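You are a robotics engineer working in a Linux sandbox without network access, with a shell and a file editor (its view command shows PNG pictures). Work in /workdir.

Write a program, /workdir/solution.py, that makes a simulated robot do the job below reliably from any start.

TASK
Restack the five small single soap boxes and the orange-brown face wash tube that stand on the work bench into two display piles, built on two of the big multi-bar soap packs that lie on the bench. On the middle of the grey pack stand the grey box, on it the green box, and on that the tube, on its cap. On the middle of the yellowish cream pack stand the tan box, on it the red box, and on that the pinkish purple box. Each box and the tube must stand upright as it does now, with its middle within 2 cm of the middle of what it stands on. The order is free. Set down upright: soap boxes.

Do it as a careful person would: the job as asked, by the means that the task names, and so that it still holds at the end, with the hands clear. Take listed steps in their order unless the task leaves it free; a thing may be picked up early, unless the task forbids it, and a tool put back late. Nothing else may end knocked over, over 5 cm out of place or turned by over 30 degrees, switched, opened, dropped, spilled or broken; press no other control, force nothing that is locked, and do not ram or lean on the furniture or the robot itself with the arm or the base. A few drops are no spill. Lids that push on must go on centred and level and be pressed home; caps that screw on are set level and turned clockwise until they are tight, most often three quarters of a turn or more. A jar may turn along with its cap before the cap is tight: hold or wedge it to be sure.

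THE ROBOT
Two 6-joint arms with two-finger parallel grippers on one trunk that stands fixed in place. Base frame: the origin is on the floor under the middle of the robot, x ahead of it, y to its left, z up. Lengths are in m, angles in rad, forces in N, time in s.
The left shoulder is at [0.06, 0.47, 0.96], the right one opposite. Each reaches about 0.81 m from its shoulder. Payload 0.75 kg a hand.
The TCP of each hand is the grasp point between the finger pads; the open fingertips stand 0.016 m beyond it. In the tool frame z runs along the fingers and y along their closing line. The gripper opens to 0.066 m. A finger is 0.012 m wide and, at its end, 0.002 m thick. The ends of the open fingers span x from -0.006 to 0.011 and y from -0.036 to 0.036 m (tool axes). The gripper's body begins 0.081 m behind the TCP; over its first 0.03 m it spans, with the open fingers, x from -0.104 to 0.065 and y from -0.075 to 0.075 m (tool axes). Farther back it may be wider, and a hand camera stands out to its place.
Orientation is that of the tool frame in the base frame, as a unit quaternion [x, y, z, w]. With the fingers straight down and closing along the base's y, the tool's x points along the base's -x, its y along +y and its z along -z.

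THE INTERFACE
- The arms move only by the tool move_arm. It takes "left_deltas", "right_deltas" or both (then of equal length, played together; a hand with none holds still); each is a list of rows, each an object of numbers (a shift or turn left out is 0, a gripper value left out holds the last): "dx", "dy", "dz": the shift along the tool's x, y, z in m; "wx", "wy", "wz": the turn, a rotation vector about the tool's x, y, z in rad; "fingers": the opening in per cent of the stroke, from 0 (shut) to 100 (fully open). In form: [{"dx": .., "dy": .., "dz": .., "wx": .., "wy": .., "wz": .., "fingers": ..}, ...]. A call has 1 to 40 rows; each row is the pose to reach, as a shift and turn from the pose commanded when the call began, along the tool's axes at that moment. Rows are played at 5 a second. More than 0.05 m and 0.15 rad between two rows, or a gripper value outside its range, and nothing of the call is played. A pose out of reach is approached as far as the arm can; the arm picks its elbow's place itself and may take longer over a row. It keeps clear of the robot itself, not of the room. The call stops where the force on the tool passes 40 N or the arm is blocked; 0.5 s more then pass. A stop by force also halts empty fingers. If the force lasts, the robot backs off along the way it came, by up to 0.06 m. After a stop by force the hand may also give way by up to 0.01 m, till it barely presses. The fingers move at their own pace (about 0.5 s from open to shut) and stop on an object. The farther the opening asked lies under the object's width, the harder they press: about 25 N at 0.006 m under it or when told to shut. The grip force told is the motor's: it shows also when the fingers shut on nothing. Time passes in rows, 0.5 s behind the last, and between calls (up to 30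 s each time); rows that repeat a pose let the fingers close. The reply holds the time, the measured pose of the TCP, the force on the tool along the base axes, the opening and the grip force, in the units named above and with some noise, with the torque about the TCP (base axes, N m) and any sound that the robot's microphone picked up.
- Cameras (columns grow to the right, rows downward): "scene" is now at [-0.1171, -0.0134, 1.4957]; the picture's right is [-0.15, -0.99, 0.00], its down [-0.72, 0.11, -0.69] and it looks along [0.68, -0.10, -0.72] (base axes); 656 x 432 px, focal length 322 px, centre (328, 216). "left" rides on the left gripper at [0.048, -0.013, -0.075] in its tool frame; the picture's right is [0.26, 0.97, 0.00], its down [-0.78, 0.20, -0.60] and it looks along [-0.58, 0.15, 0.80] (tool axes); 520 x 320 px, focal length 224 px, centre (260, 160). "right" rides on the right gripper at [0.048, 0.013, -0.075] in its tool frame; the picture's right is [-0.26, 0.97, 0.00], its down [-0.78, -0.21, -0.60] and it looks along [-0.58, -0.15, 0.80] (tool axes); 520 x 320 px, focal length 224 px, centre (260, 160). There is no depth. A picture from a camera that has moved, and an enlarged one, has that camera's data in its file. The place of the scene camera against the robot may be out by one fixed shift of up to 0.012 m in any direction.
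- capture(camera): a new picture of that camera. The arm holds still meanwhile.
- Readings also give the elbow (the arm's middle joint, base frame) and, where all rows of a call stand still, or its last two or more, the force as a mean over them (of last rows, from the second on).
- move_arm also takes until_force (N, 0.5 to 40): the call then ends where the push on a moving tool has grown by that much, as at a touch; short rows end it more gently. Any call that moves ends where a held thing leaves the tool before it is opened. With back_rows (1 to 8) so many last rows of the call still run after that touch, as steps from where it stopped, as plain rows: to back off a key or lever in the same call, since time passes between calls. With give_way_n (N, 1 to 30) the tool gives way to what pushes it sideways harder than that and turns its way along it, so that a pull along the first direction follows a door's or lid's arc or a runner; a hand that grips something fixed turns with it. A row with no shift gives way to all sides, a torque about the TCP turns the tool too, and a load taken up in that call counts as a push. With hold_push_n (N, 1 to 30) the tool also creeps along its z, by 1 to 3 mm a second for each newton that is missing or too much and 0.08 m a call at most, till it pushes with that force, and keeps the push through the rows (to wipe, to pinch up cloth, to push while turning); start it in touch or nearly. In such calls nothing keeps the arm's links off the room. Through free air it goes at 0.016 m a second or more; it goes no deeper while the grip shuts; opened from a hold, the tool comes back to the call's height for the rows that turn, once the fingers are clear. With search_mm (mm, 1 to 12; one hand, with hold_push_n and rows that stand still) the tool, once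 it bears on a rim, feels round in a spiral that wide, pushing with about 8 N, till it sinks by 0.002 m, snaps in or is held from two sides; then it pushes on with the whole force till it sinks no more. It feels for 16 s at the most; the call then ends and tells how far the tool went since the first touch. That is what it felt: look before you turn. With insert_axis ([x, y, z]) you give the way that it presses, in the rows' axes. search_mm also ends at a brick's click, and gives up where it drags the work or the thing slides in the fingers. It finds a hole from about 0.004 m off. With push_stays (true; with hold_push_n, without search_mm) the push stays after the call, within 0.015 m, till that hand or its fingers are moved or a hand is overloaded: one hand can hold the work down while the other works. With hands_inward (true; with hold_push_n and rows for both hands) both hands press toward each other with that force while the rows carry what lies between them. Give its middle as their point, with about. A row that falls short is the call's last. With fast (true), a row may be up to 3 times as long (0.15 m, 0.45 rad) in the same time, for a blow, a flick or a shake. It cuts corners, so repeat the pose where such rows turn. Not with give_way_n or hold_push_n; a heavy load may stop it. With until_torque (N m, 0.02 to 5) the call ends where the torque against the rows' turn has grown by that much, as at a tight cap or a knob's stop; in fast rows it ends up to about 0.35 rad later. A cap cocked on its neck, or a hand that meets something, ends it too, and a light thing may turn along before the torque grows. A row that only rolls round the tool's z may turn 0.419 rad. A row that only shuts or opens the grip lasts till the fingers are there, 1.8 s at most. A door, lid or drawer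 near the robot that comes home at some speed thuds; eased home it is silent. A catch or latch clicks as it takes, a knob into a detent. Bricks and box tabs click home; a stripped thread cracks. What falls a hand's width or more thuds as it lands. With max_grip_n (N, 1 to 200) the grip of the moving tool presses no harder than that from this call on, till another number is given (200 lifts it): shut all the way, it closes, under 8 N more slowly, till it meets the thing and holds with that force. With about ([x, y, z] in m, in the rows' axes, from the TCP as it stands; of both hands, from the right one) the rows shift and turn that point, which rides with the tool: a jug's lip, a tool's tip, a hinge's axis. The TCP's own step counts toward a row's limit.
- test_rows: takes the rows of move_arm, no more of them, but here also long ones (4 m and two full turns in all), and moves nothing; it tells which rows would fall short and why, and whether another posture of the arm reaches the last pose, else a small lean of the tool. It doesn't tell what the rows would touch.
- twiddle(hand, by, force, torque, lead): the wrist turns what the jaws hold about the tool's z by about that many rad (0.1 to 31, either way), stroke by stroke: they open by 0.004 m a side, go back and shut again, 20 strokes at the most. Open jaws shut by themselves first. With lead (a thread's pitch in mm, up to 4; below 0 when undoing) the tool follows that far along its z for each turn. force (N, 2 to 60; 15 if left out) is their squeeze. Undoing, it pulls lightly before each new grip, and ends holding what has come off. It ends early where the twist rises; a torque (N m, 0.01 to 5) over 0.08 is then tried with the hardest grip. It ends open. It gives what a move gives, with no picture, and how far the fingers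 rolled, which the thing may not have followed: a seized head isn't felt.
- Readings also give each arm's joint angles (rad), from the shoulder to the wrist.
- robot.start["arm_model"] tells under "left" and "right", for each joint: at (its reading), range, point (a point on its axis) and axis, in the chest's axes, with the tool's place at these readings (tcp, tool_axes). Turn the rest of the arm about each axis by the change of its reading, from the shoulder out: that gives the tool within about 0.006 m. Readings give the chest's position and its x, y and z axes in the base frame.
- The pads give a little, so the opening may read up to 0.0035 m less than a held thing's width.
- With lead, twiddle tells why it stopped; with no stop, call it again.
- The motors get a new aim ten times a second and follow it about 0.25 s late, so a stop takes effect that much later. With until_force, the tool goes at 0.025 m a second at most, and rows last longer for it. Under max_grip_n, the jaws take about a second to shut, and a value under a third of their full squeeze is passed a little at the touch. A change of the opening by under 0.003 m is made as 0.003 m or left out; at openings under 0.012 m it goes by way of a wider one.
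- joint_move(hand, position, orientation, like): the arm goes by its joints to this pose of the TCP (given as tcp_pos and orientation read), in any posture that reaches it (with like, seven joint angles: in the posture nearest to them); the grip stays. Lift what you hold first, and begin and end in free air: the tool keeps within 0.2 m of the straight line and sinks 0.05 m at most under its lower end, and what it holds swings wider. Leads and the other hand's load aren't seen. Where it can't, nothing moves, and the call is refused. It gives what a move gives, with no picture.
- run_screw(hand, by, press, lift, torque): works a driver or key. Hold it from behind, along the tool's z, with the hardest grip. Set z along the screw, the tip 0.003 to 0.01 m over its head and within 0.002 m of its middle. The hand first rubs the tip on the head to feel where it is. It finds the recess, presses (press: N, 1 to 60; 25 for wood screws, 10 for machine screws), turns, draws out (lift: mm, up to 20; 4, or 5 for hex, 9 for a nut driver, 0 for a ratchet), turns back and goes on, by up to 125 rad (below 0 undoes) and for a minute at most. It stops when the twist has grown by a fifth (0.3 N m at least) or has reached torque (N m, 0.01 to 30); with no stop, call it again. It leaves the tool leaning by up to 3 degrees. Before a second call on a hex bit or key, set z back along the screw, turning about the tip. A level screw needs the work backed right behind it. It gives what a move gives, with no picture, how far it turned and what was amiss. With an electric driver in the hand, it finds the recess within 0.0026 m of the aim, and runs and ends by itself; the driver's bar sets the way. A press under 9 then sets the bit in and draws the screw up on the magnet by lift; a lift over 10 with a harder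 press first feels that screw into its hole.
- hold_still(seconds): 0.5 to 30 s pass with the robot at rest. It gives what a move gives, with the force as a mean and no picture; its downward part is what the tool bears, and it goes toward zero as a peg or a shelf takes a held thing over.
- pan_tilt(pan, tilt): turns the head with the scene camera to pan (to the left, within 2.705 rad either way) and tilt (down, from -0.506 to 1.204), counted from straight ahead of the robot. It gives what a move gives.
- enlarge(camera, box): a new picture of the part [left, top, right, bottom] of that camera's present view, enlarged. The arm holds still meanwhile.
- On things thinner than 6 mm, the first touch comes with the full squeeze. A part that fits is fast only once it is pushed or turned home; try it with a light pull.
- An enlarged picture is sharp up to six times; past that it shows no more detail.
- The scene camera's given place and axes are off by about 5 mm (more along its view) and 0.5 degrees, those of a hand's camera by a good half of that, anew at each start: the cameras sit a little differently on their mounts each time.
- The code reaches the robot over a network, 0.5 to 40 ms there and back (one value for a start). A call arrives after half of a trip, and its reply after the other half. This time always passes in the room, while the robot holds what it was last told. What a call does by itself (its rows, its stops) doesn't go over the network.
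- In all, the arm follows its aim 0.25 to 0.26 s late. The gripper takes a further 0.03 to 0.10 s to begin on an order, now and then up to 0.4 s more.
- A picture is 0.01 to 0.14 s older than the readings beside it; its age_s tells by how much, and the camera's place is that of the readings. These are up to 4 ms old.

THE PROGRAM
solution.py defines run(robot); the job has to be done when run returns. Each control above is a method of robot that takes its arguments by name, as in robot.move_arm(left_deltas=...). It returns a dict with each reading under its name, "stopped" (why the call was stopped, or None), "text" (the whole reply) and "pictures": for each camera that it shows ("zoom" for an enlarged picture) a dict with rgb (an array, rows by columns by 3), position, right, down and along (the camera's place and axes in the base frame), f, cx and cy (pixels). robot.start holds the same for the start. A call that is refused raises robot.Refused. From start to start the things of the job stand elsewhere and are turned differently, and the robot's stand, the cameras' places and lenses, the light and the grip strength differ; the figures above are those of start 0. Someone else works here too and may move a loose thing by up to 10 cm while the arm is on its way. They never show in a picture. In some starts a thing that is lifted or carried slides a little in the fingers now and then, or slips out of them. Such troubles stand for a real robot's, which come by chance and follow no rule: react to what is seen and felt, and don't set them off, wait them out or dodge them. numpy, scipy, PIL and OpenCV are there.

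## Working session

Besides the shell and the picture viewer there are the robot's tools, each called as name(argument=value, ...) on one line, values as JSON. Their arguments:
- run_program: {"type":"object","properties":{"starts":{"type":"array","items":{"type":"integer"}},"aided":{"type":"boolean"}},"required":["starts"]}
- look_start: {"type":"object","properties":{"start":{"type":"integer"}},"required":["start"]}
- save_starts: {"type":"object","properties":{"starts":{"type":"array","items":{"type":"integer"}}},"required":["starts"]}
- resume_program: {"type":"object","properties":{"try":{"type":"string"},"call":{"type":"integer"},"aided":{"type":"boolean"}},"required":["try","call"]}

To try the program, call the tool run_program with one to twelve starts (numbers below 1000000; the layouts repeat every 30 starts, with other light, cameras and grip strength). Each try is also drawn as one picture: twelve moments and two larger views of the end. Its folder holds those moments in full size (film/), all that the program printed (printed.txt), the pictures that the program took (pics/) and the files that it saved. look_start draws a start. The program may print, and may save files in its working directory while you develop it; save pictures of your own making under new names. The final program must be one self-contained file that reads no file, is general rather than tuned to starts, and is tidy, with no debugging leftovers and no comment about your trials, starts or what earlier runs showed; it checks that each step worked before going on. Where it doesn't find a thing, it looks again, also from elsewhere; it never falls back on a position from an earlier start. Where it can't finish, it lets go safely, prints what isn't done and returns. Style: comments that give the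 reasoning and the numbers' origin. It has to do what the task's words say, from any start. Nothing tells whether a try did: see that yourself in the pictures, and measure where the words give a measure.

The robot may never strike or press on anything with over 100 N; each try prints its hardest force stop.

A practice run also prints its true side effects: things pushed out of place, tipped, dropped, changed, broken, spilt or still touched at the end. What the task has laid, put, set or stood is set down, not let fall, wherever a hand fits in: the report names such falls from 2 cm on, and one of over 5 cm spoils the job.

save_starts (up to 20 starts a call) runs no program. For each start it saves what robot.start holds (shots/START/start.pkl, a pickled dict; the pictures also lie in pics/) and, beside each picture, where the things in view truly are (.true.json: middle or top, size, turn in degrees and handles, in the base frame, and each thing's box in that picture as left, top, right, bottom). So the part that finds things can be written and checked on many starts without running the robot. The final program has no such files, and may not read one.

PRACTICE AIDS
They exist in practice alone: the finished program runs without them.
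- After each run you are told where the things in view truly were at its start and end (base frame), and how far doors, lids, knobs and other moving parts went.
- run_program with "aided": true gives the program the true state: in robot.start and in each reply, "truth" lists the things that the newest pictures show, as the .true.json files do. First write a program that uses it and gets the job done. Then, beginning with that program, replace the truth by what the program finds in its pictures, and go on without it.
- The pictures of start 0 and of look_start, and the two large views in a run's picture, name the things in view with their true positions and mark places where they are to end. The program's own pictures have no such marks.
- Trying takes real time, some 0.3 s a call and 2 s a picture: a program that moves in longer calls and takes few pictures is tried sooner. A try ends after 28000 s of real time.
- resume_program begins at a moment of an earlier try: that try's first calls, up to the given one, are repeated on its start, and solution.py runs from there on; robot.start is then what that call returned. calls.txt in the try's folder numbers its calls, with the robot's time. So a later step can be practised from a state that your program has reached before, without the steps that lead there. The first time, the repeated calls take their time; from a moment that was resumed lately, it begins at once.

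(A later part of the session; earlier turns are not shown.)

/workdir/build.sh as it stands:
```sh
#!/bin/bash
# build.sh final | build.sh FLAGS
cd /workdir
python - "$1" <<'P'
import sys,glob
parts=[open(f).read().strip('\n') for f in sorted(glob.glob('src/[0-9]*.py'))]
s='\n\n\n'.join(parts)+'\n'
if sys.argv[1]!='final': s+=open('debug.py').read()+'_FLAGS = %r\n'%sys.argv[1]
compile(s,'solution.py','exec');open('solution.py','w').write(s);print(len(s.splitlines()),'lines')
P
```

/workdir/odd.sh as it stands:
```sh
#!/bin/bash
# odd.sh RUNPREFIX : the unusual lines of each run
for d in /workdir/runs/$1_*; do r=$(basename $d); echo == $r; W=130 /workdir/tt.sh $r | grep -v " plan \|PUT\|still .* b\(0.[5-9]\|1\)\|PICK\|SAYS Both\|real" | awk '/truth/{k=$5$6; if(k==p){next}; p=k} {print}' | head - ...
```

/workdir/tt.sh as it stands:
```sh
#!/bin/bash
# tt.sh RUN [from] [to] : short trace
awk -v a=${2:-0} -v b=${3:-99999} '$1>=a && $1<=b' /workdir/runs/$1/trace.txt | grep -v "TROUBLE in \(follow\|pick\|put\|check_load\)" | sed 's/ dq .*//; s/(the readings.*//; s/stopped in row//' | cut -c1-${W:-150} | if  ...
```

run_program(starts=[14,22,3,26,9,11], aided=true)

```text
start 14: the program ran to its end; ended at 511 s after 489 calls; force stops 0; side effects: none; picture: runs/039_start14/film.png
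truly, at the start (base frame, m): menthol soap box middle [0.399, 0.17, 0.882], turned 90.0 degrees; dusty rose soap pack middle [0.491, 0.131, 0.879], turned -10.0 degrees; shea soap box middle [0.372, -0.119, 0.882], turned 90.0 degrees; dusty lemon soap pack middle [0.483, -0.113, 0.878], turned -84.0 degrees; aloe soap box middle [0.34, 0.306, 0.882], turned 90.0 degrees; tulsi soap box middle [0.319, -0.183, 0.882], turned 90.0 degrees; honey soap box middle [0.495, -0.38, 0.882], turned 90.0 degrees; clay face wash tube middle [0.451, 0.512, 0.935], turned 121.0 degrees
truly, at the end (base frame, m): menthol soap box middle [0.494, 0.13, 0.941], turned 111.0 degrees; dusty rose soap pack middle [0.491, 0.131, 0.879], turned -10.0 degrees; shea soap box middle [0.485, -0.111, 0.938], turned 66.0 degrees; dusty lemon soap pack middle [0.483, -0.113, 0.878], turned -84.0 degrees; aloe soap box middle [0.495, 0.129, 1.005], turned 111.0 degrees; tulsi soap box middle [0.488, -0.111, 1.002], turned 66.0 degrees; honey soap box middle [0.49, -0.112, 1.066], turned 58.0 degrees; clay face wash tube middle [0.501, 0.129, 1.122], turned 101.0 degrees
truly, parts that move: stamp's sprung foot slides from 0 (shut) to 12 (open) mm: -0 at the start, -0 to -0 on the way, -0 at the end; label printer lid turns from 0 (shut) to 105 (open) degrees: -0 at the start, -0 to -0 on the way, -0 at the end; scan key slides from 0 (shut) to 2 (open) mm: -0 at the start, -0 to -0 on the way, -0 at the end; top pedestal drawer slides from 0 (shut) to 455 (open) mm: 0 at the start, 0 to 0 on the way, 0 at the end; kitchen scale tare button slides from 0 (shut) to 2 (open) mm: -0 at the start, -0 to -0 on the way, -0 at the end; print key slides from 0 (shut) to 2 (open) mm: -0 at the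 start, -0 to -0 on the way, -0 at the end; spray bottle trigger turns from 0 (shut) to 20 (open) degrees: -0 at the start, -0 to -0 on the way, -0 at the end
Both piles stand.

start 22: the program ran to its end; ended at 468 s after 441 calls; force stops 0; side effects: none; picture: runs/039_start22/film.png
truly, at the start (base frame, m): menthol soap box middle [0.449, 0.151, 0.882], turned 90.0 degrees; dusty rose soap pack middle [0.595, 0.264, 0.879], turned -16.0 degrees; shea soap box middle [0.458, -0.019, 0.882], turned 90.0 degrees; dusty lemon soap pack middle [0.605, 0.008, 0.878], turned -23.0 degrees; aloe soap box middle [0.472, 0.397, 0.882], turned 90.0 degrees; tulsi soap box middle [0.619, -0.275, 0.882], turned 90.0 degrees; honey soap box middle [0.458, -0.227, 0.882], turned 90.0 degrees; clay face wash tube middle [0.5, 0.481, 0.935], turned -1.0 degrees
truly, at the end (base frame, m): menthol soap box middle [0.596, 0.264, 0.941], turned 97.0 degrees; dusty rose soap pack middle [0.595, 0.264, 0.879], turned -16.0 degrees; shea soap box middle [0.606, 0.005, 0.938], turned 121.0 degrees; dusty lemon soap pack middle [0.605, 0.008, 0.878], turned -23.0 degrees; aloe soap box middle [0.598, 0.263, 1.005], turned -76.0 degrees; tulsi soap box middle [0.611, 0.005, 1.002], turned -127.0 degrees; honey soap box middle [0.614, 0.006, 1.066], turned 54.0 degrees; clay face wash tube middle [0.599, 0.262, 1.122], turned 30.0 degrees
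truly, parts that move: stamp's sprung foot slides from 0 (shut) to 12 (open) mm: -0 at the start, -0 to -0 on the way, -0 at the end; spray bottle trigger turns from 0 (shut) to 20 (open) degrees: -0 at the start, -0 to -0 on the way, -0 at the end; scan key slides from 0 (shut) to 2 (open) mm: -0 at the start, -0 to -0 on the way, -0 at the end; kitchen scale tare button slides from 0 (shut) to 2 (open) mm: -0 at the start, -0 to -0 on the way, -0 at the end; print key slides from 0 (shut) to 2 (open) mm: -0 at the start, -0 to -0 on the way, -0 at the end; label printer lid turns from 0 (shut) to 105 (open) degrees: -0 at the start, -0 to -0 on the way, -0 at the end; top pedestal drawer slides from 0 (shut) to 455 (open) mm: 0 at the start, 0 to 0 on the way, 0 at the end
Both piles stand.

start 3: the program ran to its end; ended at 543 s after 491 calls; force stops 0; side effects: none; picture: runs/039_start3/film.png
truly, at the start (base frame, m): menthol soap box middle [0.476, 0.185, 0.882], turned 90.0 degrees; dusty rose soap pack middle [0.614, 0.162, 0.879], turned 100.0 degrees; shea soap box middle [0.457, -0.073, 0.882], turned 90.0 degrees; dusty lemon soap pack middle [0.606, -0.03, 0.878], turned 113.0 degrees; aloe soap box middle [0.527, 0.428, 0.882], turned 90.0 degrees; tulsi soap box middle [0.421, -0.224, 0.882], turned 90.0 degrees; honey soap box middle [0.605, -0.274, 0.882], turned 90.0 degrees; clay face wash tube middle [0.614, 0.511, 0.935], turned -14.0 degrees
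truly, at the end (base frame, m): menthol soap box middle [0.614, 0.16, 0.941], turned 123.0 degrees; dusty rose soap pack middle [0.614, 0.162, 0.879], turned 100.0 degrees; shea soap box middle [0.606, -0.03, 0.938], turned -119.0 degrees; dusty lemon soap pack middle [0.606, -0.03, 0.878], turned 113.0 degrees; aloe soap box middle [0.615, 0.159, 1.005], turned -57.0 degrees; tulsi soap box middle [0.608, -0.029, 1.002], turned 54.0 degrees; honey soap box middle [0.612, -0.029, 1.066], turned -135.0 degrees; clay face wash tube middle [0.617, 0.16, 1.122], turned -56.0 degrees
truly, parts that move: stamp's sprung foot slides from 0 (shut) to 12 (open) mm: -0 at the start, -0 to -0 on the way, -0 at the end; scan key slides from 0 (shut) to 2 (open) mm: -0 at the start, -0 to -0 on the way, -0 at the end; print key slides from 0 (shut) to 2 (open) mm: -0 at the start, -0 to -0 on the way, -0 at the end; spray bottle trigger turns from 0 (shut) to 20 (open) degrees: -0 at the start, -0 to -0 on the way, -0 at the end; label printer lid turns from 0 (shut) to 105 (open) degrees: -0 at the start, -0 to -0 on the way, -0 at the end; top pedestal drawer slides from 0 (shut) to 455 (open) mm: 0 at the start, 0 to 0 on the way, 0 at the end; kitchen scale tare button slides from 0 (shut) to 2 (open) mm: -0 at the start, -0 to -0 on the way, -0 at the end
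Both piles stand.

start 26: the program ran to its end; ended at 465 s after 459 calls; force stops 0; side effects: none; picture: runs/039_start26/film.png
truly, at the start (base frame, m): menthol soap box middle [0.46, 0.196, 0.882], turned 90.0 degrees; dusty rose soap pack middle [0.635, 0.232, 0.879], turned 96.0 degrees; shea soap box middle [0.434, 0.044, 0.882], turned 90.0 degrees; dusty lemon soap pack middle [0.508, -0.129, 0.878], turned -110.0 degrees; aloe soap box middle [0.564, 0.349, 0.882], turned 90.0 degrees; tulsi soap box middle [0.523, -0.293, 0.882], turned 90.0 degrees; honey soap box middle [0.578, -0.428, 0.882], turned 90.0 degrees; clay face wash tube middle [0.555, 0.445, 0.935], turned 158.0 degrees
truly, at the end (base frame, m): menthol soap box middle [0.635, 0.231, 0.941], turned 119.0 degrees; dusty rose soap pack middle [0.635, 0.232, 0.879], turned 96.0 degrees; shea soap box middle [0.509, -0.128, 0.938], turned 55.0 degrees; dusty lemon soap pack middle [0.508, -0.129, 0.878], turned -110.0 degrees; aloe soap box middle [0.635, 0.229, 1.005], turned -60.0 degrees; tulsi soap box middle [0.509, -0.128, 1.002], turned 63.0 degrees; honey soap box middle [0.511, -0.127, 1.066], turned 55.0 degrees; clay face wash tube middle [0.636, 0.23, 1.122], turned 128.0 degrees
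truly, parts that move: stamp's sprung foot slides from 0 (shut) to 12 (open) mm: -0 at the start, -0 to -0 on the way, -0 at the end; scan key slides from 0 (shut) to 2 (open) mm: -0 at the start, -0 to -0 on the way, -0 at the end; spray bottle trigger turns from 0 (shut) to 20 (open) degrees: -0 at the start, -0 to -0 on the way, -0 at the end; top pedestal drawer slides from 0 (shut) to 455 (open) mm: 0 at the start, 0 to 0 on the way, 0 at the end; label printer lid turns from 0 (shut) to 105 (open) degrees: -0 at the start, -0 to -0 on the way, -0 at the end
Both piles stand.

start 9: the program ran to its end; ended at 481 s after 455 calls; force stops 0; side effects: none; picture: runs/039_start9/film.png
truly, at the start (base frame, m): menthol soap box middle [0.463, 0.02, 0.882], turned 90.0 degrees; dusty rose soap pack middle [0.444, 0.153, 0.879], turned 7.0 degrees; shea soap box middle [0.394, -0.071, 0.882], turned 90.0 degrees; dusty lemon soap pack middle [0.502, -0.137, 0.878], turned 165.0 degrees; aloe soap box middle [0.342, 0.218, 0.882], turned 90.0 degrees; tulsi soap box middle [0.361, -0.282, 0.882], turned 90.0 degrees; honey soap box middle [0.507, -0.362, 0.882], turned 90.0 degrees; clay face wash tube middle [0.445, 0.452, 0.935], turned 172.0 degrees
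truly, at the end (base frame, m): menthol soap box middle [0.444, 0.152, 0.941], turned 61.0 degrees; dusty rose soap pack middle [0.444, 0.153, 0.879], turned 7.0 degrees; shea soap box middle [0.503, -0.137, 0.938], turned 60.0 degrees; dusty lemon soap pack middle [0.502, -0.137, 0.878], turned 165.0 degrees; aloe soap box middle [0.445, 0.15, 1.005], turned 76.0 degrees; tulsi soap box middle [0.505, -0.136, 1.002], turned 60.0 degrees; honey soap box middle [0.504, -0.134, 1.066], turned -135.0 degrees; clay face wash tube middle [0.447, 0.15, 1.122], turned -171.0 degrees
truly, parts that move: stamp's sprung foot slides from 0 (shut) to 12 (open) mm: -0 at the start, -0 to -0 on the way, -0 at the end; label printer lid turns from 0 (shut) to 105 (open) degrees: -0 at the start, -0 to -0 on the way, -0 at the end; kitchen scale tare button slides from 0 (shut) to 2 (open) mm: -0 at the start, -0 to -0 on the way, -0 at the end; scan key slides from 0 (shut) to 2 (open) mm: -0 at the start, -0 to -0 on the way, -0 at the end; print key slides from 0 (shut) to 2 (open) mm: -0 at the start, -0 to -0 on the way, -0 at the end; top pedestal drawer slides from 0 (shut) to 455 (open) mm: 0 at the start, 0 to 0 on the way, 0 at the end
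Trouble: the left arm fell short (stopped in row 9 (left hand): the held thing left the tool; the commanded pose is now the measured one).
Both piles stand.

start 11: the program ran to its end; ended at 412 s after 394 calls; force stops 0; side effects: none; picture: runs/039_start11/film.png
truly, at the start (base frame, m): menthol soap box middle [0.384, 0.005, 0.882], turned 90.0 degrees; dusty rose soap pack middle [0.523, 0.144, 0.879], turned -79.0 degrees; shea soap box middle [0.527, -0.156, 0.882], turned 90.0 degrees; dusty lemon soap pack middle [0.565, -0.017, 0.878], turned 35.0 degrees; aloe soap box middle [0.397, 0.213, 0.882], turned 90.0 degrees; tulsi soap box middle [0.445, -0.301, 0.882], turned 90.0 degrees; honey soap box middle [0.538, -0.404, 0.882], turned 90.0 degrees; clay face wash tube middle [0.545, 0.275, 0.935], turned 6.0 degrees
truly, at the end (base frame, m): menthol soap box middle [0.525, 0.142, 0.941], turned 110.0 degrees; dusty rose soap pack middle [0.523, 0.144, 0.879], turned -79.0 degrees; shea soap box middle [0.567, -0.016, 0.938], turned 41.0 degrees; dusty lemon soap pack middle [0.565, -0.017, 0.878], turned 35.0 degrees; aloe soap box middle [0.528, 0.143, 1.005], turned 111.0 degrees; tulsi soap box middle [0.57, -0.015, 1.002], turned -131.0 degrees; honey soap box middle [0.573, -0.014, 1.066], turned 48.0 degrees; clay face wash tube middle [0.529, 0.143, 1.122], turned -76.0 degrees
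truly, parts that move: stamp's sprung foot slides from 0 (shut) to 12 (open) mm: -0 at the start, -0 to -0 on the way, -0 at the end; label printer lid turns from 0 (shut) to 105 (open) degrees: -0 at the start, -0 to -0 on the way, -0 at the end; scan key slides from 0 (shut) to 2 (open) mm: -0 at the start, -0 to -0 on the way, -0 at the end; kitchen scale tare button slides from 0 (shut) to 2 (open) mm: -0 at the start, -0 to -0 on the way, -0 at the end; top pedestal drawer slides from 0 (shut) to 455 (open) mm: 0 at the start, 0 to 0 on the way, 0 at the end; print key slides from 0 (shut) to 2 (open) mm: -0 at the start, -0 to -0 on the way, -0 at the end
Both piles stand.
```

```bash
cd /workdir && ./odd.sh 039; ./build.sh xb
```

```text
== 039_start11
 47  56.7   still purple box b0.00 a0 r0.47 err [-1.9 -0.5 -0.3] tilt 0/0.0
132 144.8     CAMS BAD 9 b1.13 a16 e[-0. -1. 12.] b1.20 a59 e[-0. -0.  0.] 4.5s
135 151.9     CAMS  12 b1.05 a13 e[-2. -0.  0.] b1.14 a63 e[-1.  0.  0.] 4.4s
233 254.5   still purple box b0.00 a0 r0.47 err [-1.9 -0.5 -0.3] tilt 0/0.0
360 378.1     CAMS  NONE b0.61 a7 e[-2. -1.  3.] 2.4s
362 382.3     CAMS  NONE b0.82 a6 e[ 0. -1.  1.] 0.2s
364 386.7     CAMS  NONE b0.97 a6 e[ 1. -0.  0.] 0.3s
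132 144.8   load [7.0 0.4 6.0|-0.0 -0.1 0.0] b1.13 a16 w36.3 err [-0.5 -0.9 11.6] tilt 0/1.0
135 151.9   load [7.9 0.4 7.6|-0.1 -0.7 -0.1] b1.05 a13 w36.3 err [-1.6 -0.5  0.5] tilt 0/0.7
193 221.2   load [3.0 -0.2 4.3|-0.0 -1.8 -0.1] b1.21 a19 w36.3 err [ 1.   0.1 -0.9] tilt 2/1.6
== 039_start14
247 276.6     CAMS  22 b1.14 a55 e[ 1. -1. -1.] b1.23 a72 e[ 0. -0. -0.] 5.6s
271 302.5 !! truth: tan box moved [0.373, -0.118, 0.882] -> [0.371, -0.119, 0.914] yaw 89.0->89.0 tilt 0
439 460.5     CAMS  19 b1.22 a71 e[-2. -1.  1.] 2.7s
457 480.7 !! truth: tube moved [0.454, 0.514, 0.935] -> [0.454, 0.513, 0.967] yaw 121.0->120.0 tilt 1
247 276.6   load [10.3 -0.3 19.1|0.0 -0.7 0.1] b1.14 a55 w36.3 err [ 0.9 -0.6 -0.5] tilt 0/0.3
439 460.5   load [17.9 0.0 5.5|0.1 0.6 -0.1] b1.22 a71 w28.6 err [-2.  -1.1  1.3] tilt 1/1.0
== 039_start22
 34  30.3   still tube b0.48 a0 r0.47 err [ 0.1 -0.5  0. ] tilt 0/0.0
== 039_start26
== 039_start3
 32  30.8   still tube b0.23 a0 r0.47 err [1.2 0.2 0. ] tilt 0/0.0
197 230.8     CAMS BAD 0 b1.15 a51 e[-1.  1.  1.] b1.07 a54 e[-5.  4.  4.] 0.6s
388 445.4   still purple box b0.00 a0 r0.47 err [-1.2  0.1 -0.3] tilt 0/0.0
== 039_start9
196 225.1 !! stopped  9 (left hand): the held thing left the tool; the commanded pose is now the measured one
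197 225.9 SAYS Trouble: the left arm fell short ( 9 (left hand): the held thing left the tool; the commanded pose is now the measu
213 233.1   find green box 1.83 known err [ 0.1 -0.2 -0.3] tilt 0/0.0 [0.345, 0.156, 0.882] 0
233 257.5     CAMS  35 b1.04 a32 e[ 0. -1. -0.] b1.21 a67 e[-0. -0.  1.] 4.2s
255 280.7 !! truth: green box moved [0.344, 0.155, 0.882] -> [0.344, 0.155, 0.915] yaw 90.0->90.0 tilt 0
233 257.5   load [14.5 0.4 31.1|-0.0 -0.6 -0.2] b1.04 a32 w36.3 err [ 0.5 -0.6 -0.2] tilt 0/0.8
2386 lines
```

run_program(starts=[176,3,14,22], aided=true)

```text
start 176: the program ran to its end; ended at 693 s after 641 calls; force stops 0; side effects: none; picture: runs/040_start176/film.png
truly, at the start (base frame, m): menthol soap box middle [0.46, 0.196, 0.882], turned 90.0 degrees; dusty rose soap pack middle [0.635, 0.232, 0.879], turned 96.0 degrees; shea soap box middle [0.434, 0.044, 0.882], turned 90.0 degrees; dusty lemon soap pack middle [0.508, -0.129, 0.878], turned -110.0 degrees; aloe soap box middle [0.564, 0.349, 0.882], turned 90.0 degrees; tulsi soap box middle [0.523, -0.293, 0.882], turned 90.0 degrees; honey soap box middle [0.578, -0.428, 0.882], turned 90.0 degrees; clay face wash tube middle [0.555, 0.445, 0.935], turned 158.0 degrees
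truly, at the end (base frame, m): menthol soap box middle [0.637, 0.232, 0.941], turned 141.0 degrees; dusty rose soap pack middle [0.635, 0.232, 0.879], turned 96.0 degrees; shea soap box middle [0.512, -0.126, 0.938], turned 56.0 degrees; dusty lemon soap pack middle [0.509, -0.128, 0.878], turned -109.0 degrees; aloe soap box middle [0.635, 0.23, 1.005], turned -46.0 degrees; tulsi soap box middle [0.511, -0.126, 1.002], turned 49.0 degrees; honey soap box middle [0.513, -0.125, 1.066], turned 49.0 degrees; clay face wash tube middle [0.635, 0.229, 1.122], turned 126.0 degrees
truly, parts that move: stamp's sprung foot slides from 0 (shut) to 12 (open) mm: -0 at the start, -0 to -0 on the way, -0 at the end; scan key slides from 0 (shut) to 2 (open) mm: -0 at the start, -0 to -0 on the way, -0 at the end; top pedestal drawer slides from 0 (shut) to 455 (open) mm: 0 at the start, 0 to 0 on the way, 0 at the end; spray bottle trigger turns from 0 (shut) to 20 (open) degrees: -0 at the start, -0 to -0 on the way, -0 at the end; kitchen scale tare button slides from 0 (shut) to 2 (open) mm: -0 at the start, -0 to -0 on the way, -0 at the end; label printer lid turns from 0 (shut) to 105 (open) degrees: -0 at the start, -0 to -0 on the way, -0 at the end
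Trouble: the left arm fell short (stopped in row 9 (left hand): the held thing left the tool; the commanded pose is now the measured one).
Both piles stand.

start 3: the program ran to its end; ended at 865 s after 746 calls; force stops 0; side effects: none; picture: runs/040_start3/film.png
truly, at the start (base frame, m): menthol soap box middle [0.476, 0.185, 0.882], turned 90.0 degrees; dusty rose soap pack middle [0.614, 0.162, 0.879], turned 100.0 degrees; shea soap box middle [0.457, -0.073, 0.882], turned 90.0 degrees; dusty lemon soap pack middle [0.606, -0.03, 0.878], turned 113.0 degrees; aloe soap box middle [0.527, 0.428, 0.882], turned 90.0 degrees; tulsi soap box middle [0.421, -0.224, 0.882], turned 90.0 degrees; honey soap box middle [0.605, -0.274, 0.882], turned 90.0 degrees; clay face wash tube middle [0.614, 0.511, 0.935], turned -14.0 degrees
truly, at the end (base frame, m): menthol soap box middle [0.614, 0.16, 0.941], turned -64.0 degrees; dusty rose soap pack middle [0.615, 0.162, 0.879], turned 101.0 degrees; shea soap box middle [0.612, -0.027, 0.938], turned 157.0 degrees; dusty lemon soap pack middle [0.611, -0.026, 0.878], turned 112.0 degrees; aloe soap box middle [0.617, 0.159, 1.005], turned -64.0 degrees; tulsi soap box middle [0.614, -0.027, 1.002], turned 51.0 degrees; honey soap box middle [0.618, -0.026, 1.066], turned -136.0 degrees; clay face wash tube middle [0.617, 0.16, 1.122], turned -57.0 degrees
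truly, parts that move: stamp's sprung foot slides from 0 (shut) to 12 (open) mm: -0 at the start, -0 to -0 on the way, -0 at the end; scan key slides from 0 (shut) to 2 (open) mm: -0 at the start, -0 to -0 on the way, -0 at the end; print key slides from 0 (shut) to 2 (open) mm: -0 at the start, -0 to -0 on the way, -0 at the end; spray bottle trigger turns from 0 (shut) to 20 (open) degrees: -0 at the start, -0 to -0 on the way, -0 at the end; kitchen scale tare button slides from 0 (shut) to 2 (open) mm: -0 at the start, -0 to -0 on the way, -0 at the end; label printer lid turns from 0 (shut) to 105 (open) degrees: -0 at the start, -0 to -0 on the way, -0 at the end; top pedestal drawer slides from 0 (shut) to 455 (open) mm: 0 at the start, 0 to 0 on the way, 0 at the end
Both piles stand.

start 14: the program ran to its end; ended at 717 s after 616 calls; force stops 0; side effects: none; picture: runs/040_start14/film.png
truly, at the start (base frame, m): menthol soap box middle [0.399, 0.17, 0.882], turned 90.0 degrees; dusty rose soap pack middle [0.491, 0.131, 0.879], turned -10.0 degrees; shea soap box middle [0.372, -0.119, 0.882], turned 90.0 degrees; dusty lemon soap pack middle [0.483, -0.113, 0.878], turned -84.0 degrees; aloe soap box middle [0.34, 0.306, 0.882], turned 90.0 degrees; tulsi soap box middle [0.319, -0.183, 0.882], turned 90.0 degrees; honey soap box middle [0.495, -0.38, 0.882], turned 90.0 degrees; clay face wash tube middle [0.451, 0.512, 0.935], turned 121.0 degrees
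truly, at the end (base frame, m): menthol soap box middle [0.495, 0.129, 0.941], turned 103.0 degrees; dusty rose soap pack middle [0.492, 0.131, 0.879], turned -11.0 degrees; shea soap box middle [0.485, -0.107, 0.938], turned -3.0 degrees; dusty lemon soap pack middle [0.483, -0.11, 0.878], turned -86.0 degrees; aloe soap box middle [0.497, 0.13, 1.005], turned -77.0 degrees; tulsi soap box middle [0.486, -0.106, 1.002], turned -153.0 degrees; honey soap box middle [0.488, -0.106, 1.066], turned -115.0 degrees; clay face wash tube middle [0.498, 0.13, 1.122], turned 103.0 degrees
truly, parts that move: stamp's sprung foot slides from 0 (shut) to 12 (open) mm: -0 at the start, -0 to -0 on the way, -0 at the end; label printer lid turns from 0 (shut) to 105 (open) degrees: -0 at the start, -0 to -0 on the way, -0 at the end; print key slides from 0 (shut) to 2 (open) mm: -0 at the start, -0 to -0 on the way, -0 at the end; scan key slides from 0 (shut) to 2 (open) mm: -0 at the start, -0 to -0 on the way, -0 at the end; top pedestal drawer slides from 0 (shut) to 455 (open) mm: 0 at the start, 0 to 0 on the way, 0 at the end; spray bottle trigger turns from 0 (shut) to 20 (open) degrees: -0 at the start, -0 to -0 on the way, -0 at the end; kitchen scale tare button slides from 0 (shut) to 2 (open) mm: -0 at the start, -0 to -0 on the way, -0 at the end
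Both piles stand.

start 22: the program ran to its end; ended at 624 s after 543 calls; force stops 0; side effects: none; picture: runs/040_start22/film.png
truly, at the start (base frame, m): menthol soap box middle [0.449, 0.151, 0.882], turned 90.0 degrees; dusty rose soap pack middle [0.595, 0.264, 0.879], turned -16.0 degrees; shea soap box middle [0.458, -0.019, 0.882], turned 90.0 degrees; dusty lemon soap pack middle [0.605, 0.008, 0.878], turned -23.0 degrees; aloe soap box middle [0.472, 0.397, 0.882], turned 90.0 degrees; tulsi soap box middle [0.619, -0.275, 0.882], turned 90.0 degrees; honey soap box middle [0.458, -0.227, 0.882], turned 90.0 degrees; clay face wash tube middle [0.5, 0.481, 0.935], turned -1.0 degrees
truly, at the end (base frame, m): menthol soap box middle [0.603, 0.261, 0.941], turned 102.0 degrees; dusty rose soap pack middle [0.602, 0.262, 0.879], turned -18.0 degrees; shea soap box middle [0.606, 0.008, 0.938], turned 121.0 degrees; dusty lemon soap pack middle [0.605, 0.008, 0.878], turned -23.0 degrees; aloe soap box middle [0.603, 0.261, 1.005], turned -33.0 degrees; tulsi soap box middle [0.609, 0.009, 1.002], turned 61.0 degrees; honey soap box middle [0.612, 0.01, 1.066], turned 52.0 degrees; clay face wash tube middle [0.601, 0.26, 1.122], turned 27.0 degrees
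truly, parts that move: stamp's sprung foot slides from 0 (shut) to 12 (open) mm: -0 at the start, -0 to -0 on the way, -0 at the end; top pedestal drawer slides from 0 (shut) to 455 (open) mm: 0 at the start, 0 to 0 on the way, 0 at the end; scan key slides from 0 (shut) to 2 (open) mm: -0 at the start, -0 to -0 on the way, -0 at the end; kitchen scale tare button slides from 0 (shut) to 2 (open) mm: -0 at the start, -0 to -0 on the way, -0 at the end; print key slides from 0 (shut) to 2 (open) mm: -0 at the start, -0 to -0 on the way, -0 at the end; label printer lid turns from 0 (shut) to 105 (open) degrees: -0 at the start, -0 to -0 on the way, -0 at the end; spray bottle trigger turns from 0 (shut) to 20 (open) degrees: -0 at the start, -0 to -0 on the way, -0 at the end
Both piles stand.
```

```bash
cd /workdir && grep -h -A0 "WEDGED\|SHOVE\|BUG\|wedge trouble\|SAYS" runs/040_*/trace.txt | cut -c1-150; ./build.sh xd
```

```text
 76  96.1 WEDGED grey box err [ 0.2 -0.1 -0.3] tilt 0/0.0
--
156 180.5 WEDGED purple box err [ 1.2  0.2 -0.3] tilt 0/0.0
--
171 196.8 SHOVE left grey box lean 29 z 0.882 0.004 [439.6 179.9 881.7] [1.5 50.0 0.0|0.0 0.0 0.0]
--
421 505.2 SHOVE right purple box lean 14 z 0.915 0.02 [ 501.6 -161.7  881.7] [-109.9 -4.2 0.0|0.0 0.0 0.0]
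--
616 713.7 SAYS Both piles stand.
--
 69  89.9 WEDGED grey box err [ 0.2  0.3 -0.3] tilt 0/0.0
--
141 161.4 WEDGED red box err [1.1 0.6 0. ] tilt 0/0.0
--
157 174.4 SHOVE left grey box lean 29 z 0.882 0.004 [556.5 197.3 881.7] [1.8 -79.9 0.0|0.0 -0.0 -0.0]
--
186 206.4 SHOVE right red box lean 29 z 0.882 0.004 [ 493.4 -182.3  882. ] [132.7 -44.5 -0.0|0.0 -0.0 -0.1]
--
518 579.7 SAYS Trouble: the left arm fell short (stopped in row 9 (left hand): the held thing left the tool; the commanded pose is now the measured on
--
641 690.6 SAYS Both piles stand.
--
 67  86.9 WEDGED purple box err [-0.9 -0.7 -0.3] tilt 0/0.0
--
147 173.2 WEDGED green box err [ 0.2 -0.4  0. ] tilt 0/0.0
--
163 183.4 SHOVE left green box lean 14 z 0.915 0.02 [531.3 276.8 882. ] [29.2 95.6 -0.0|-0.0 -0.0 0.0]
--
543 621.8 SAYS Both piles stand.
--
122 159.8 WEDGED grey box err [ 0.2 -0.3 -0. ] tilt 0/0.0
--
200 236.3 WEDGED tan box err [-0.4 -0.3 -0. ] tilt 0/0.0
--
215 250.3 SHOVE right tan box lean 29 z 0.882 0.02 [518.9 -85.4 882. ] [-18.6 67.5 -0.0|0.0 -0.0 0.0]
--
240 280.9 SHOVE left grey box lean 29 z 0.882 0.004 [521.4 150.6 882. ] [18.5 -77.8 0.0|0.0 -0.0 -0.0]
--
746 862.1 SAYS Both piles stand.
2386 lines
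```

run_program(starts=[1,6,13,19,25], aided=true)

```text
start 1: the program ran to its end; ended at 900 s after 715 calls; force stops 0; side effects: clay tube tipped; picture: runs/041_start1/film.png
truly, at the start (base frame, m): menthol soap box middle [0.385, 0.236, 0.882], turned 90.0 degrees; dusty rose soap pack middle [0.476, 0.096, 0.879], turned 117.0 degrees; shea soap box middle [0.388, -0.039, 0.882], turned 90.0 degrees; dusty lemon soap pack middle [0.5, -0.134, 0.878], turned 3.0 degrees; aloe soap box middle [0.528, 0.317, 0.882], turned 90.0 degrees; tulsi soap box middle [0.4, -0.205, 0.882], turned 90.0 degrees; honey soap box middle [0.4, -0.32, 0.882], turned 90.0 degrees; clay face wash tube middle [0.528, 0.401, 0.935], turned -170.0 degrees; dusty aqua soap pack middle [0.67, 0.1, 0.878], turned 90.0 degrees
truly, at the end (base frame, m): menthol soap box middle [0.476, 0.094, 0.941], turned 73.0 degrees; dusty rose soap pack middle [0.476, 0.096, 0.879], turned 117.0 degrees; shea soap box middle [0.5, -0.132, 0.938], turned 62.0 degrees; dusty lemon soap pack middle [0.5, -0.134, 0.878], turned 3.0 degrees; aloe soap box middle [0.478, 0.093, 1.005], turned -69.0 degrees; tulsi soap box middle [0.5, -0.132, 1.002], turned 55.0 degrees; honey soap box middle [0.503, -0.133, 1.066], turned 55.0 degrees; clay face wash tube middle [0.57, 0.388, 0.866], turned 86.0 degrees
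truly, parts that move: stamp's sprung foot slides from 0 (shut) to 12 (open) mm: -0 at the start, -0 to -0 on the way, -0 at the end; print key slides from 0 (shut) to 2 (open) mm: -0 at the start, -0 to -0 on the way, -0 at the end; spray bottle trigger turns from 0 (shut) to 20 (open) degrees: -0 at the start, -0 to -0 on the way, -0 at the end; scan key slides from 0 (shut) to 2 (open) mm: -0 at the start, -0 to -0 on the way, -0 at the end; kitchen scale tare button slides from 0 (shut) to 2 (open) mm: -0 at the start, -0 to -0 on the way, -0 at the end; top pedestal drawer slides from 0 (shut) to 455 (open) mm: 0 at the start, 0 to 0 on the way, 0 at the end
Trouble: the grey box is no longer firm in the fingers.
Trouble: nothing that is left can be found and reached.
Trouble: nothing that is left can be found and reached.
Trouble: nothing that is left can be found and reached.
Trouble: nothing that is left can be found and reached.
Trouble: nothing that is left can be found and reached.
Trouble: nothing that is left can be found and reached.
Trouble: nothing that is left can be found and reached.
Not done: the tube is not seen to stand on the green box.

start 6: the program ran to its end; ended at 1089 s after 801 calls; force stops 0; side effects: none; picture: runs/041_start6/film.png
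truly, at the start (base frame, m): menthol soap box middle [0.346, 0.163, 0.882], turned 90.0 degrees; dusty rose soap pack middle [0.54, 0.15, 0.879], turned 142.0 degrees; shea soap box middle [0.354, -0.096, 0.882], turned 90.0 degrees; dusty lemon soap pack middle [0.465, -0.083, 0.878], turned -35.0 degrees; aloe soap box middle [0.43, 0.189, 0.882], turned 90.0 degrees; tulsi soap box middle [0.365, -0.331, 0.882], turned 90.0 degrees; honey soap box middle [0.457, -0.426, 0.882], turned 90.0 degrees; clay face wash tube middle [0.513, 0.37, 0.935], turned -134.0 degrees; shelf care card middle [0.62, -0.32, 0.85], turned -90.0 degrees; sticky herbal soap pack middle [0.68, -0.13, 0.878], turned 90.0 degrees
truly, at the end (base frame, m): menthol soap box middle [0.544, 0.149, 0.941], turned -67.0 degrees; dusty rose soap pack middle [0.54, 0.15, 0.879], turned 142.0 degrees; shea soap box middle [0.467, -0.082, 0.938], turned 146.0 degrees; dusty lemon soap pack middle [0.465, -0.083, 0.878], turned -35.0 degrees; aloe soap box middle [0.543, 0.149, 1.005], turned 113.0 degrees; tulsi soap box middle [0.47, -0.082, 1.002], turned -102.0 degrees; honey soap box middle [0.473, -0.082, 1.066], turned -117.0 degrees; clay face wash tube middle [0.546, 0.149, 1.122], turned -180.0 degrees
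truly, parts that move: stamp's sprung foot slides from 0 (shut) to 12 (open) mm: -0 at the start, -0 to -0 on the way, -0 at the end; scan key slides from 0 (shut) to 2 (open) mm: -0 at the start, -0 to -0 on the way, -0 at the end; print key slides from 0 (shut) to 2 (open) mm: -0 at the start, -0 to -0 on the way, -0 at the end; spray bottle trigger turns from 0 (shut) to 20 (open) degrees: -0 at the start, -0 to -0 on the way, -0 at the end; kitchen scale tare button slides from 0 (shut) to 2 (open) mm: -0 at the start, -0 to -0 on the way, -0 at the end; top pedestal drawer slides from 0 (shut) to 455 (open) mm: 0 at the start, 0 to 0 on the way, 0 at the end
Trouble: the left arm fell short (stopped in row 5 (left hand): the held thing left the tool; the commanded pose is now the measured one).
Trouble: the left hand finds no free way.
Trouble: the left hand finds no free way.
Trouble: the left hand finds no free way.
Trouble: the left hand finds no free way.
Both piles stand.

start 13: the program ran to its end; ended at 1066 s after 735 calls; force stops 0; side effects: none; picture: runs/041_start13/film.png
truly, at the start (base frame, m): menthol soap box middle [0.377, 0.261, 0.882], turned 90.0 degrees; dusty rose soap pack middle [0.563, 0.224, 0.879], turned 126.0 degrees; shea soap box middle [0.421, -0.104, 0.882], turned 90.0 degrees; dusty lemon soap pack middle [0.567, 0.002, 0.878], turned 41.0 degrees; aloe soap box middle [0.47, 0.393, 0.882], turned 90.0 degrees; tulsi soap box middle [0.414, -0.245, 0.882], turned 90.0 degrees; honey soap box middle [0.57, -0.376, 0.882], turned 90.0 degrees; clay face wash tube middle [0.544, 0.476, 0.935], turned -123.0 degrees
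truly, at the end (base frame, m): menthol soap box middle [0.566, 0.226, 0.941], turned -69.0 degrees; dusty rose soap pack middle [0.563, 0.224, 0.879], turned 126.0 degrees; shea soap box middle [0.567, 0.004, 0.938], turned 63.0 degrees; dusty lemon soap pack middle [0.567, 0.002, 0.878], turned 41.0 degrees; aloe soap box middle [0.571, 0.224, 1.005], turned -69.0 degrees; tulsi soap box middle [0.569, 0.004, 1.002], turned 55.0 degrees; honey soap box middle [0.572, 0.003, 1.066], turned 48.0 degrees; clay face wash tube middle [0.571, 0.224, 1.122], turned 14.0 degrees
truly, parts that move: stamp's sprung foot slides from 0 (shut) to 12 (open) mm: -0 at the start, -0 to -0 on the way, -0 at the end; scan key slides from 0 (shut) to 2 (open) mm: -0 at the start, -0 to -0 on the way, -0 at the end; label printer lid turns from 0 (shut) to 105 (open) degrees: -0 at the start, -0 to -0 on the way, -0 at the end; top pedestal drawer slides from 0 (shut) to 455 (open) mm: 0 at the start, 0 to 0 on the way, 0 at the end; spray bottle trigger turns from 0 (shut) to 20 (open) degrees: -0 at the start, -0 to -0 on the way, -0 at the end; print key slides from 0 (shut) to 2 (open) mm: -0 at the start, -0 to -0 on the way, -0 at the end; kitchen scale tare button slides from 0 (shut) to 2 (open) mm: -0 at the start, -0 to -0 on the way, -0 at the end
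Trouble: the hand's camera does not show the grey box in its place.
Trouble: the grey box is no longer where it was.
Trouble: the right arm fell short (stopped in row 20 (right hand): the held thing left the tool; the commanded pose is now the measured one).
Both piles stand.

start 19: the program ran to its end; ended at 1065 s after 876 calls; force stops 0; side effects: clay tube tipped; picture: runs/041_start19/film.png
truly, at the start (base frame, m): menthol soap box middle [0.329, 0.112, 0.882], turned 90.0 degrees; dusty rose soap pack middle [0.474, 0.154, 0.879], turned -86.0 degrees; shea soap box middle [0.354, -0.007, 0.882], turned 90.0 degrees; dusty lemon soap pack middle [0.491, -0.017, 0.878], turned -144.0 degrees; aloe soap box middle [0.344, 0.277, 0.882], turned 90.0 degrees; tulsi soap box middle [0.335, -0.202, 0.882], turned 90.0 degrees; honey soap box middle [0.417, -0.219, 0.882], turned 90.0 degrees; clay face wash tube middle [0.42, 0.246, 0.935], turned 59.0 degrees
truly, at the end (base frame, m): menthol soap box middle [0.476, 0.153, 0.941], turned 117.0 degrees; dusty rose soap pack middle [0.474, 0.154, 0.879], turned -86.0 degrees; shea soap box middle [0.494, -0.018, 0.938], turned 96.0 degrees; dusty lemon soap pack middle [0.491, -0.017, 0.878], turned -144.0 degrees; aloe soap box middle [0.478, 0.153, 1.005], turned 110.0 degrees; tulsi soap box middle [0.494, -0.016, 1.002], turned -106.0 degrees; honey soap box middle [0.497, -0.016, 1.066], turned 66.0 degrees; clay face wash tube middle [0.613, 0.203, 0.866], turned -31.0 degrees
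truly, parts that move: stamp's sprung foot slides from 0 (shut) to 12 (open) mm: -0 at the start, -0 to -0 on the way, -0 at the end; scan key slides from 0 (shut) to 2 (open) mm: -0 at the start, -0 to -0 on the way, -0 at the end; spray bottle trigger turns from 0 (shut) to 20 (open) degrees: -0 at the start, -0 to -0 on the way, -0 at the end; kitchen scale tare button slides from 0 (shut) to 2 (open) mm: -0 at the start, -0 to -0 on the way, -0 at the end; print key slides from 0 (shut) to 2 (open) mm: -0 at the start, -0 to -0 on the way, -0 at the end
Trouble: the hand's camera does not show the tube in its place.
Trouble: the hand's camera does not show the tube in its place.
Trouble: the hand's camera does not show the tube in its place.
Trouble: the hand's camera does not show the tube in its place.
Trouble: the hand's camera does not show the tube in its place.
Trouble: the hand's camera does not show the tube in its place.
Trouble: the hand's camera does not show the tube in its place.
Not done: the tube is not seen to stand on the green box.

start 25: the program ran to its end; ended at 1055 s after 781 calls; force stops 0; side effects: none; picture: runs/041_start25/film.png
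truly, at the start (base frame, m): menthol soap box middle [0.376, 0.251, 0.882], turned 90.0 degrees; dusty rose soap pack middle [0.535, 0.276, 0.879], turned 134.0 degrees; shea soap box middle [0.363, -0.015, 0.882], turned 90.0 degrees; dusty lemon soap pack middle [0.493, 0.006, 0.878], turned 153.0 degrees; aloe soap box middle [0.318, 0.373, 0.882], turned 90.0 degrees; tulsi soap box middle [0.413, -0.204, 0.882], turned 90.0 degrees; honey soap box middle [0.475, -0.37, 0.882], turned 90.0 degrees; clay face wash tube middle [0.475, 0.433, 0.935], turned 81.0 degrees; dusty aqua soap pack middle [0.67, 0.15, 0.878], turned 90.0 degrees; shelf care card middle [0.62, -0.17, 0.85], turned -90.0 degrees
truly, at the end (base frame, m): menthol soap box middle [0.534, 0.274, 0.941], turned 179.0 degrees; dusty rose soap pack middle [0.535, 0.276, 0.879], turned 134.0 degrees; shea soap box middle [0.495, 0.006, 0.938], turned 11.0 degrees; dusty lemon soap pack middle [0.493, 0.006, 0.878], turned 153.0 degrees; aloe soap box middle [0.536, 0.274, 1.005], turned -1.0 degrees; tulsi soap box middle [0.497, 0.007, 1.002], turned 49.0 degrees; honey soap box middle [0.502, 0.007, 1.066], turned -131.0 degrees; clay face wash tube middle [0.539, 0.275, 1.122], turned 30.0 degrees
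truly, parts that move: stamp's sprung foot slides from 0 (shut) to 12 (open) mm: -0 at the start, -0 to -0 on the way, -0 at the end; scan key slides from 0 (shut) to 2 (open) mm: -0 at the start, -0 to -0 on the way, -0 at the end; print key slides from 0 (shut) to 2 (open) mm: -0 at the start, -0 to -0 on the way, -0 at the end; top pedestal drawer slides from 0 (shut) to 455 (open) mm: 0 at the start, 0 to 0 on the way, 0 at the end; spray bottle trigger turns from 0 (shut) to 20 (open) degrees: -0 at the start, -0 to -0 on the way, -0 at the end; label printer lid turns from 0 (shut) to 105 (open) degrees: -0 at the start, -0 to -0 on the way, -0 at the end; kitchen scale tare button slides from 0 (shut) to 2 (open) mm: -0 at the start, -0 to -0 on the way, -0 at the end
Trouble: the grey box is no longer firm in the fingers.
Trouble: the right arm fell short (stopped in row 8 (right hand): the held thing left the tool; the commanded pose is now the measured one).
Both piles stand.
```

```bash
cd /workdir && grep -c BUG runs/041_*/trace.txt; W=170 ./tt.sh 041_start1 | cut -c1-170 | head -90
```

```text
runs/041_start1/trace.txt:0
runs/041_start13/trace.txt:0
runs/041_start19/trace.txt:0
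runs/041_start25/trace.txt:0
runs/041_start6/trace.txt:0
 56  84.9 PICK left tan box lean 23 head -90 [0. 0. 0.] 0.066
 74 102.8 !! stopped  9 (left hand): the held thing left the tool; the commanded pose is now the measured one
 75 103.5 drop trouble the left arm fell short ( 9 (left hand): the held thing left the tool; the commanded pose is now the measured one)
 92 111.2   find tan box 1.86 known err [ 0.2  0.5 -0.3] tilt 0/0.0 [0.363, -0.027, 0.882] 0
 95 128.5 PICK left grey box lean 15 head 90 [0. 0. 0.] 0.066
117 173.0 DROPPED grey box
120 178.3 !! truth: grey box moved [0.383, 0.327, 0.937] -> [0.357, 0.317, 0.868] yaw -120.0->-64.0 tilt 90
127 178.3   still grey box b0.01 a33 r0.01 err [24.8  9.2 13.7] tilt 90/0.0
139 178.3   find grey box 1.17 known err [-0.4 -0.   0.2] tilt 90/90.0 [0.357, 0.317, 0.868] 90
143 196.0 PICK left tube lean 68 head 10 [ 0.  0. 25.] 0.06
153 206.2     CAMS  NONE b1.01 a4 e[-0. -0.  0.] 0.3s
155 208.3     CAMS  NONE b1.07 a8 e[ 1.  1. -1.] 0.2s
164 233.1 DROPPED tube
167 238.6 !! truth: tube moved [0.623, 0.365, 0.986] -> [0.57, 0.388, 0.866] yaw 121.0->86.0 tilt 95
171 238.6   still tube b-0.07 a87 r-0.07 err [ 51.8 -21.8  69. ] tilt 95/0.0
202 238.6   find tube 0.86 known err [ 119.4 -427.5   38.7] tilt 95/65.4 [0.57, 0.388, 0.866] 95
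213 238.6 plan grey box -> grey box 16.2 168
213 238.6 plan tan box -> tan box 1.9 48
216 300.5 PICK right tan box lean 15 head 85 [0. 0. 0.] 0.066
237 319.0 PUT [ 488.1 -139.8  937.5]
270 351.8 plan grey box -> grey box 16.2 168
270 351.8 plan red box -> red box 4.9 48
276 372.6 PICK right red box lean 23 head 90 [ 0.  0. 12.] 0.066
300 393.7 PUT [ 488.4 -138.3 1001.5]
331 415.3 plan grey box -> grey box 16.2 168
331 415.3 plan purple box -> purple box 0.6 48
334 434.1 PICK right purple box lean 38 head 90 [0. 0. 0.] 0.066
356 455.2 PUT [ 488.9 -137.9 1065.5]
389 476.0 plan grey box -> grey box 16.2 168
392 495.7 PICK left grey box lean 15 head -64 [18.  8.  0.] 0.066
415 541.4 PUT [370.  320.  894.7]
442 571.6 plan grey box -> grey box 4.1 48
446 581.9 PICK left grey box lean 15 head -154 [0. 0. 0.] 0.066
460 598.6     CAMS BAD 13 b0.69 a20 e[10.  5. -1.] b0.57 a0 e[10.  5. -3.] 4.0s
463 607.8     CAMS  11 b0.83 a20 e[ 1.  2. -0.] b0.81 a57 e[ 1.  0. -1.] 4.0s
467 615.6 PUT [463.5  89.  940.5]
475 629.6     CAMS DANGLING b0.62 a14 e[-0.  2.  7.] b0.18 a58 e[1. 1. 8.]
475 629.6 SAYS Trouble: the grey box is no longer firm in the fingers.
477 629.6     CAMS DANGLING b0.61 a14 e[ 1.  1. 11.] b0.06 a58 e[2. 1. 4.]
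478 644.1 ABANDON [369.5 239.5 998.2]
519 690.5   abandoned [374.1 308.4 907.2]
529 697.0   still grey box b0.09 a90 r0.09 err [ -1.9   0.4 -53.8] tilt 0/0.5
535 697.0   find grey box 1.49 known err [-0.8  0.2 -0.3] tilt 0/0.0 [0.383, 0.246, 0.882] 0
535 697.0 plan grey box -> grey box 1.6 48
539 709.2 PICK left grey box lean 53 head -89 [0. 0. 0.] 0.066
559 734.0     CAMS  9 b1.09 a19 e[ 1.  2. -1.] b1.13 a54 e[ 0.  1. -0.] 0.4s
560 734.0 PUT [463.5  89.  940.5]
593 763.4 plan green box -> green box 3.7 48
596 773.4 PICK left green box lean 30 head 93 [0. 0. 0.] 0.066
612 798.5     CAMS  9 b1.06 a27 e[-0.  1.  0.] b0.95 a25 e[ 2.  1. -2.] 4.2s
617 806.3 PUT [ 464.4   88.1 1004.5]
649 837.4 plan tube -> None inf None
649 837.4 SAYS Trouble: nothing that is left can be found and reached.
660 837.4 plan tube -> None inf None
660 837.4 SAYS Trouble: nothing that is left can be found and reached.
671 837.4 plan tube -> None inf None
671 837.4 SAYS Trouble: nothing that is left can be found and reached.
682 837.4 plan tube -> None inf None
682 837.4 SAYS Trouble: nothing that is left can be found and reached.
693 837.4 plan tube -> None inf None
693 837.4 SAYS Trouble: nothing that is left can be found and reached.
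704 837.4 plan tube -> None inf None
704 837.4 SAYS Trouble: nothing that is left can be found and reached.
715 837.4 plan tube -> None inf None
715 837.4 SAYS Trouble: nothing that is left can be found and reached.
715 837.4 SAYS Not done: the tube is not seen to stand on the green box.
715 837.4 real 1660 s, cpu 427 s, pictures 478, mem 1196
```

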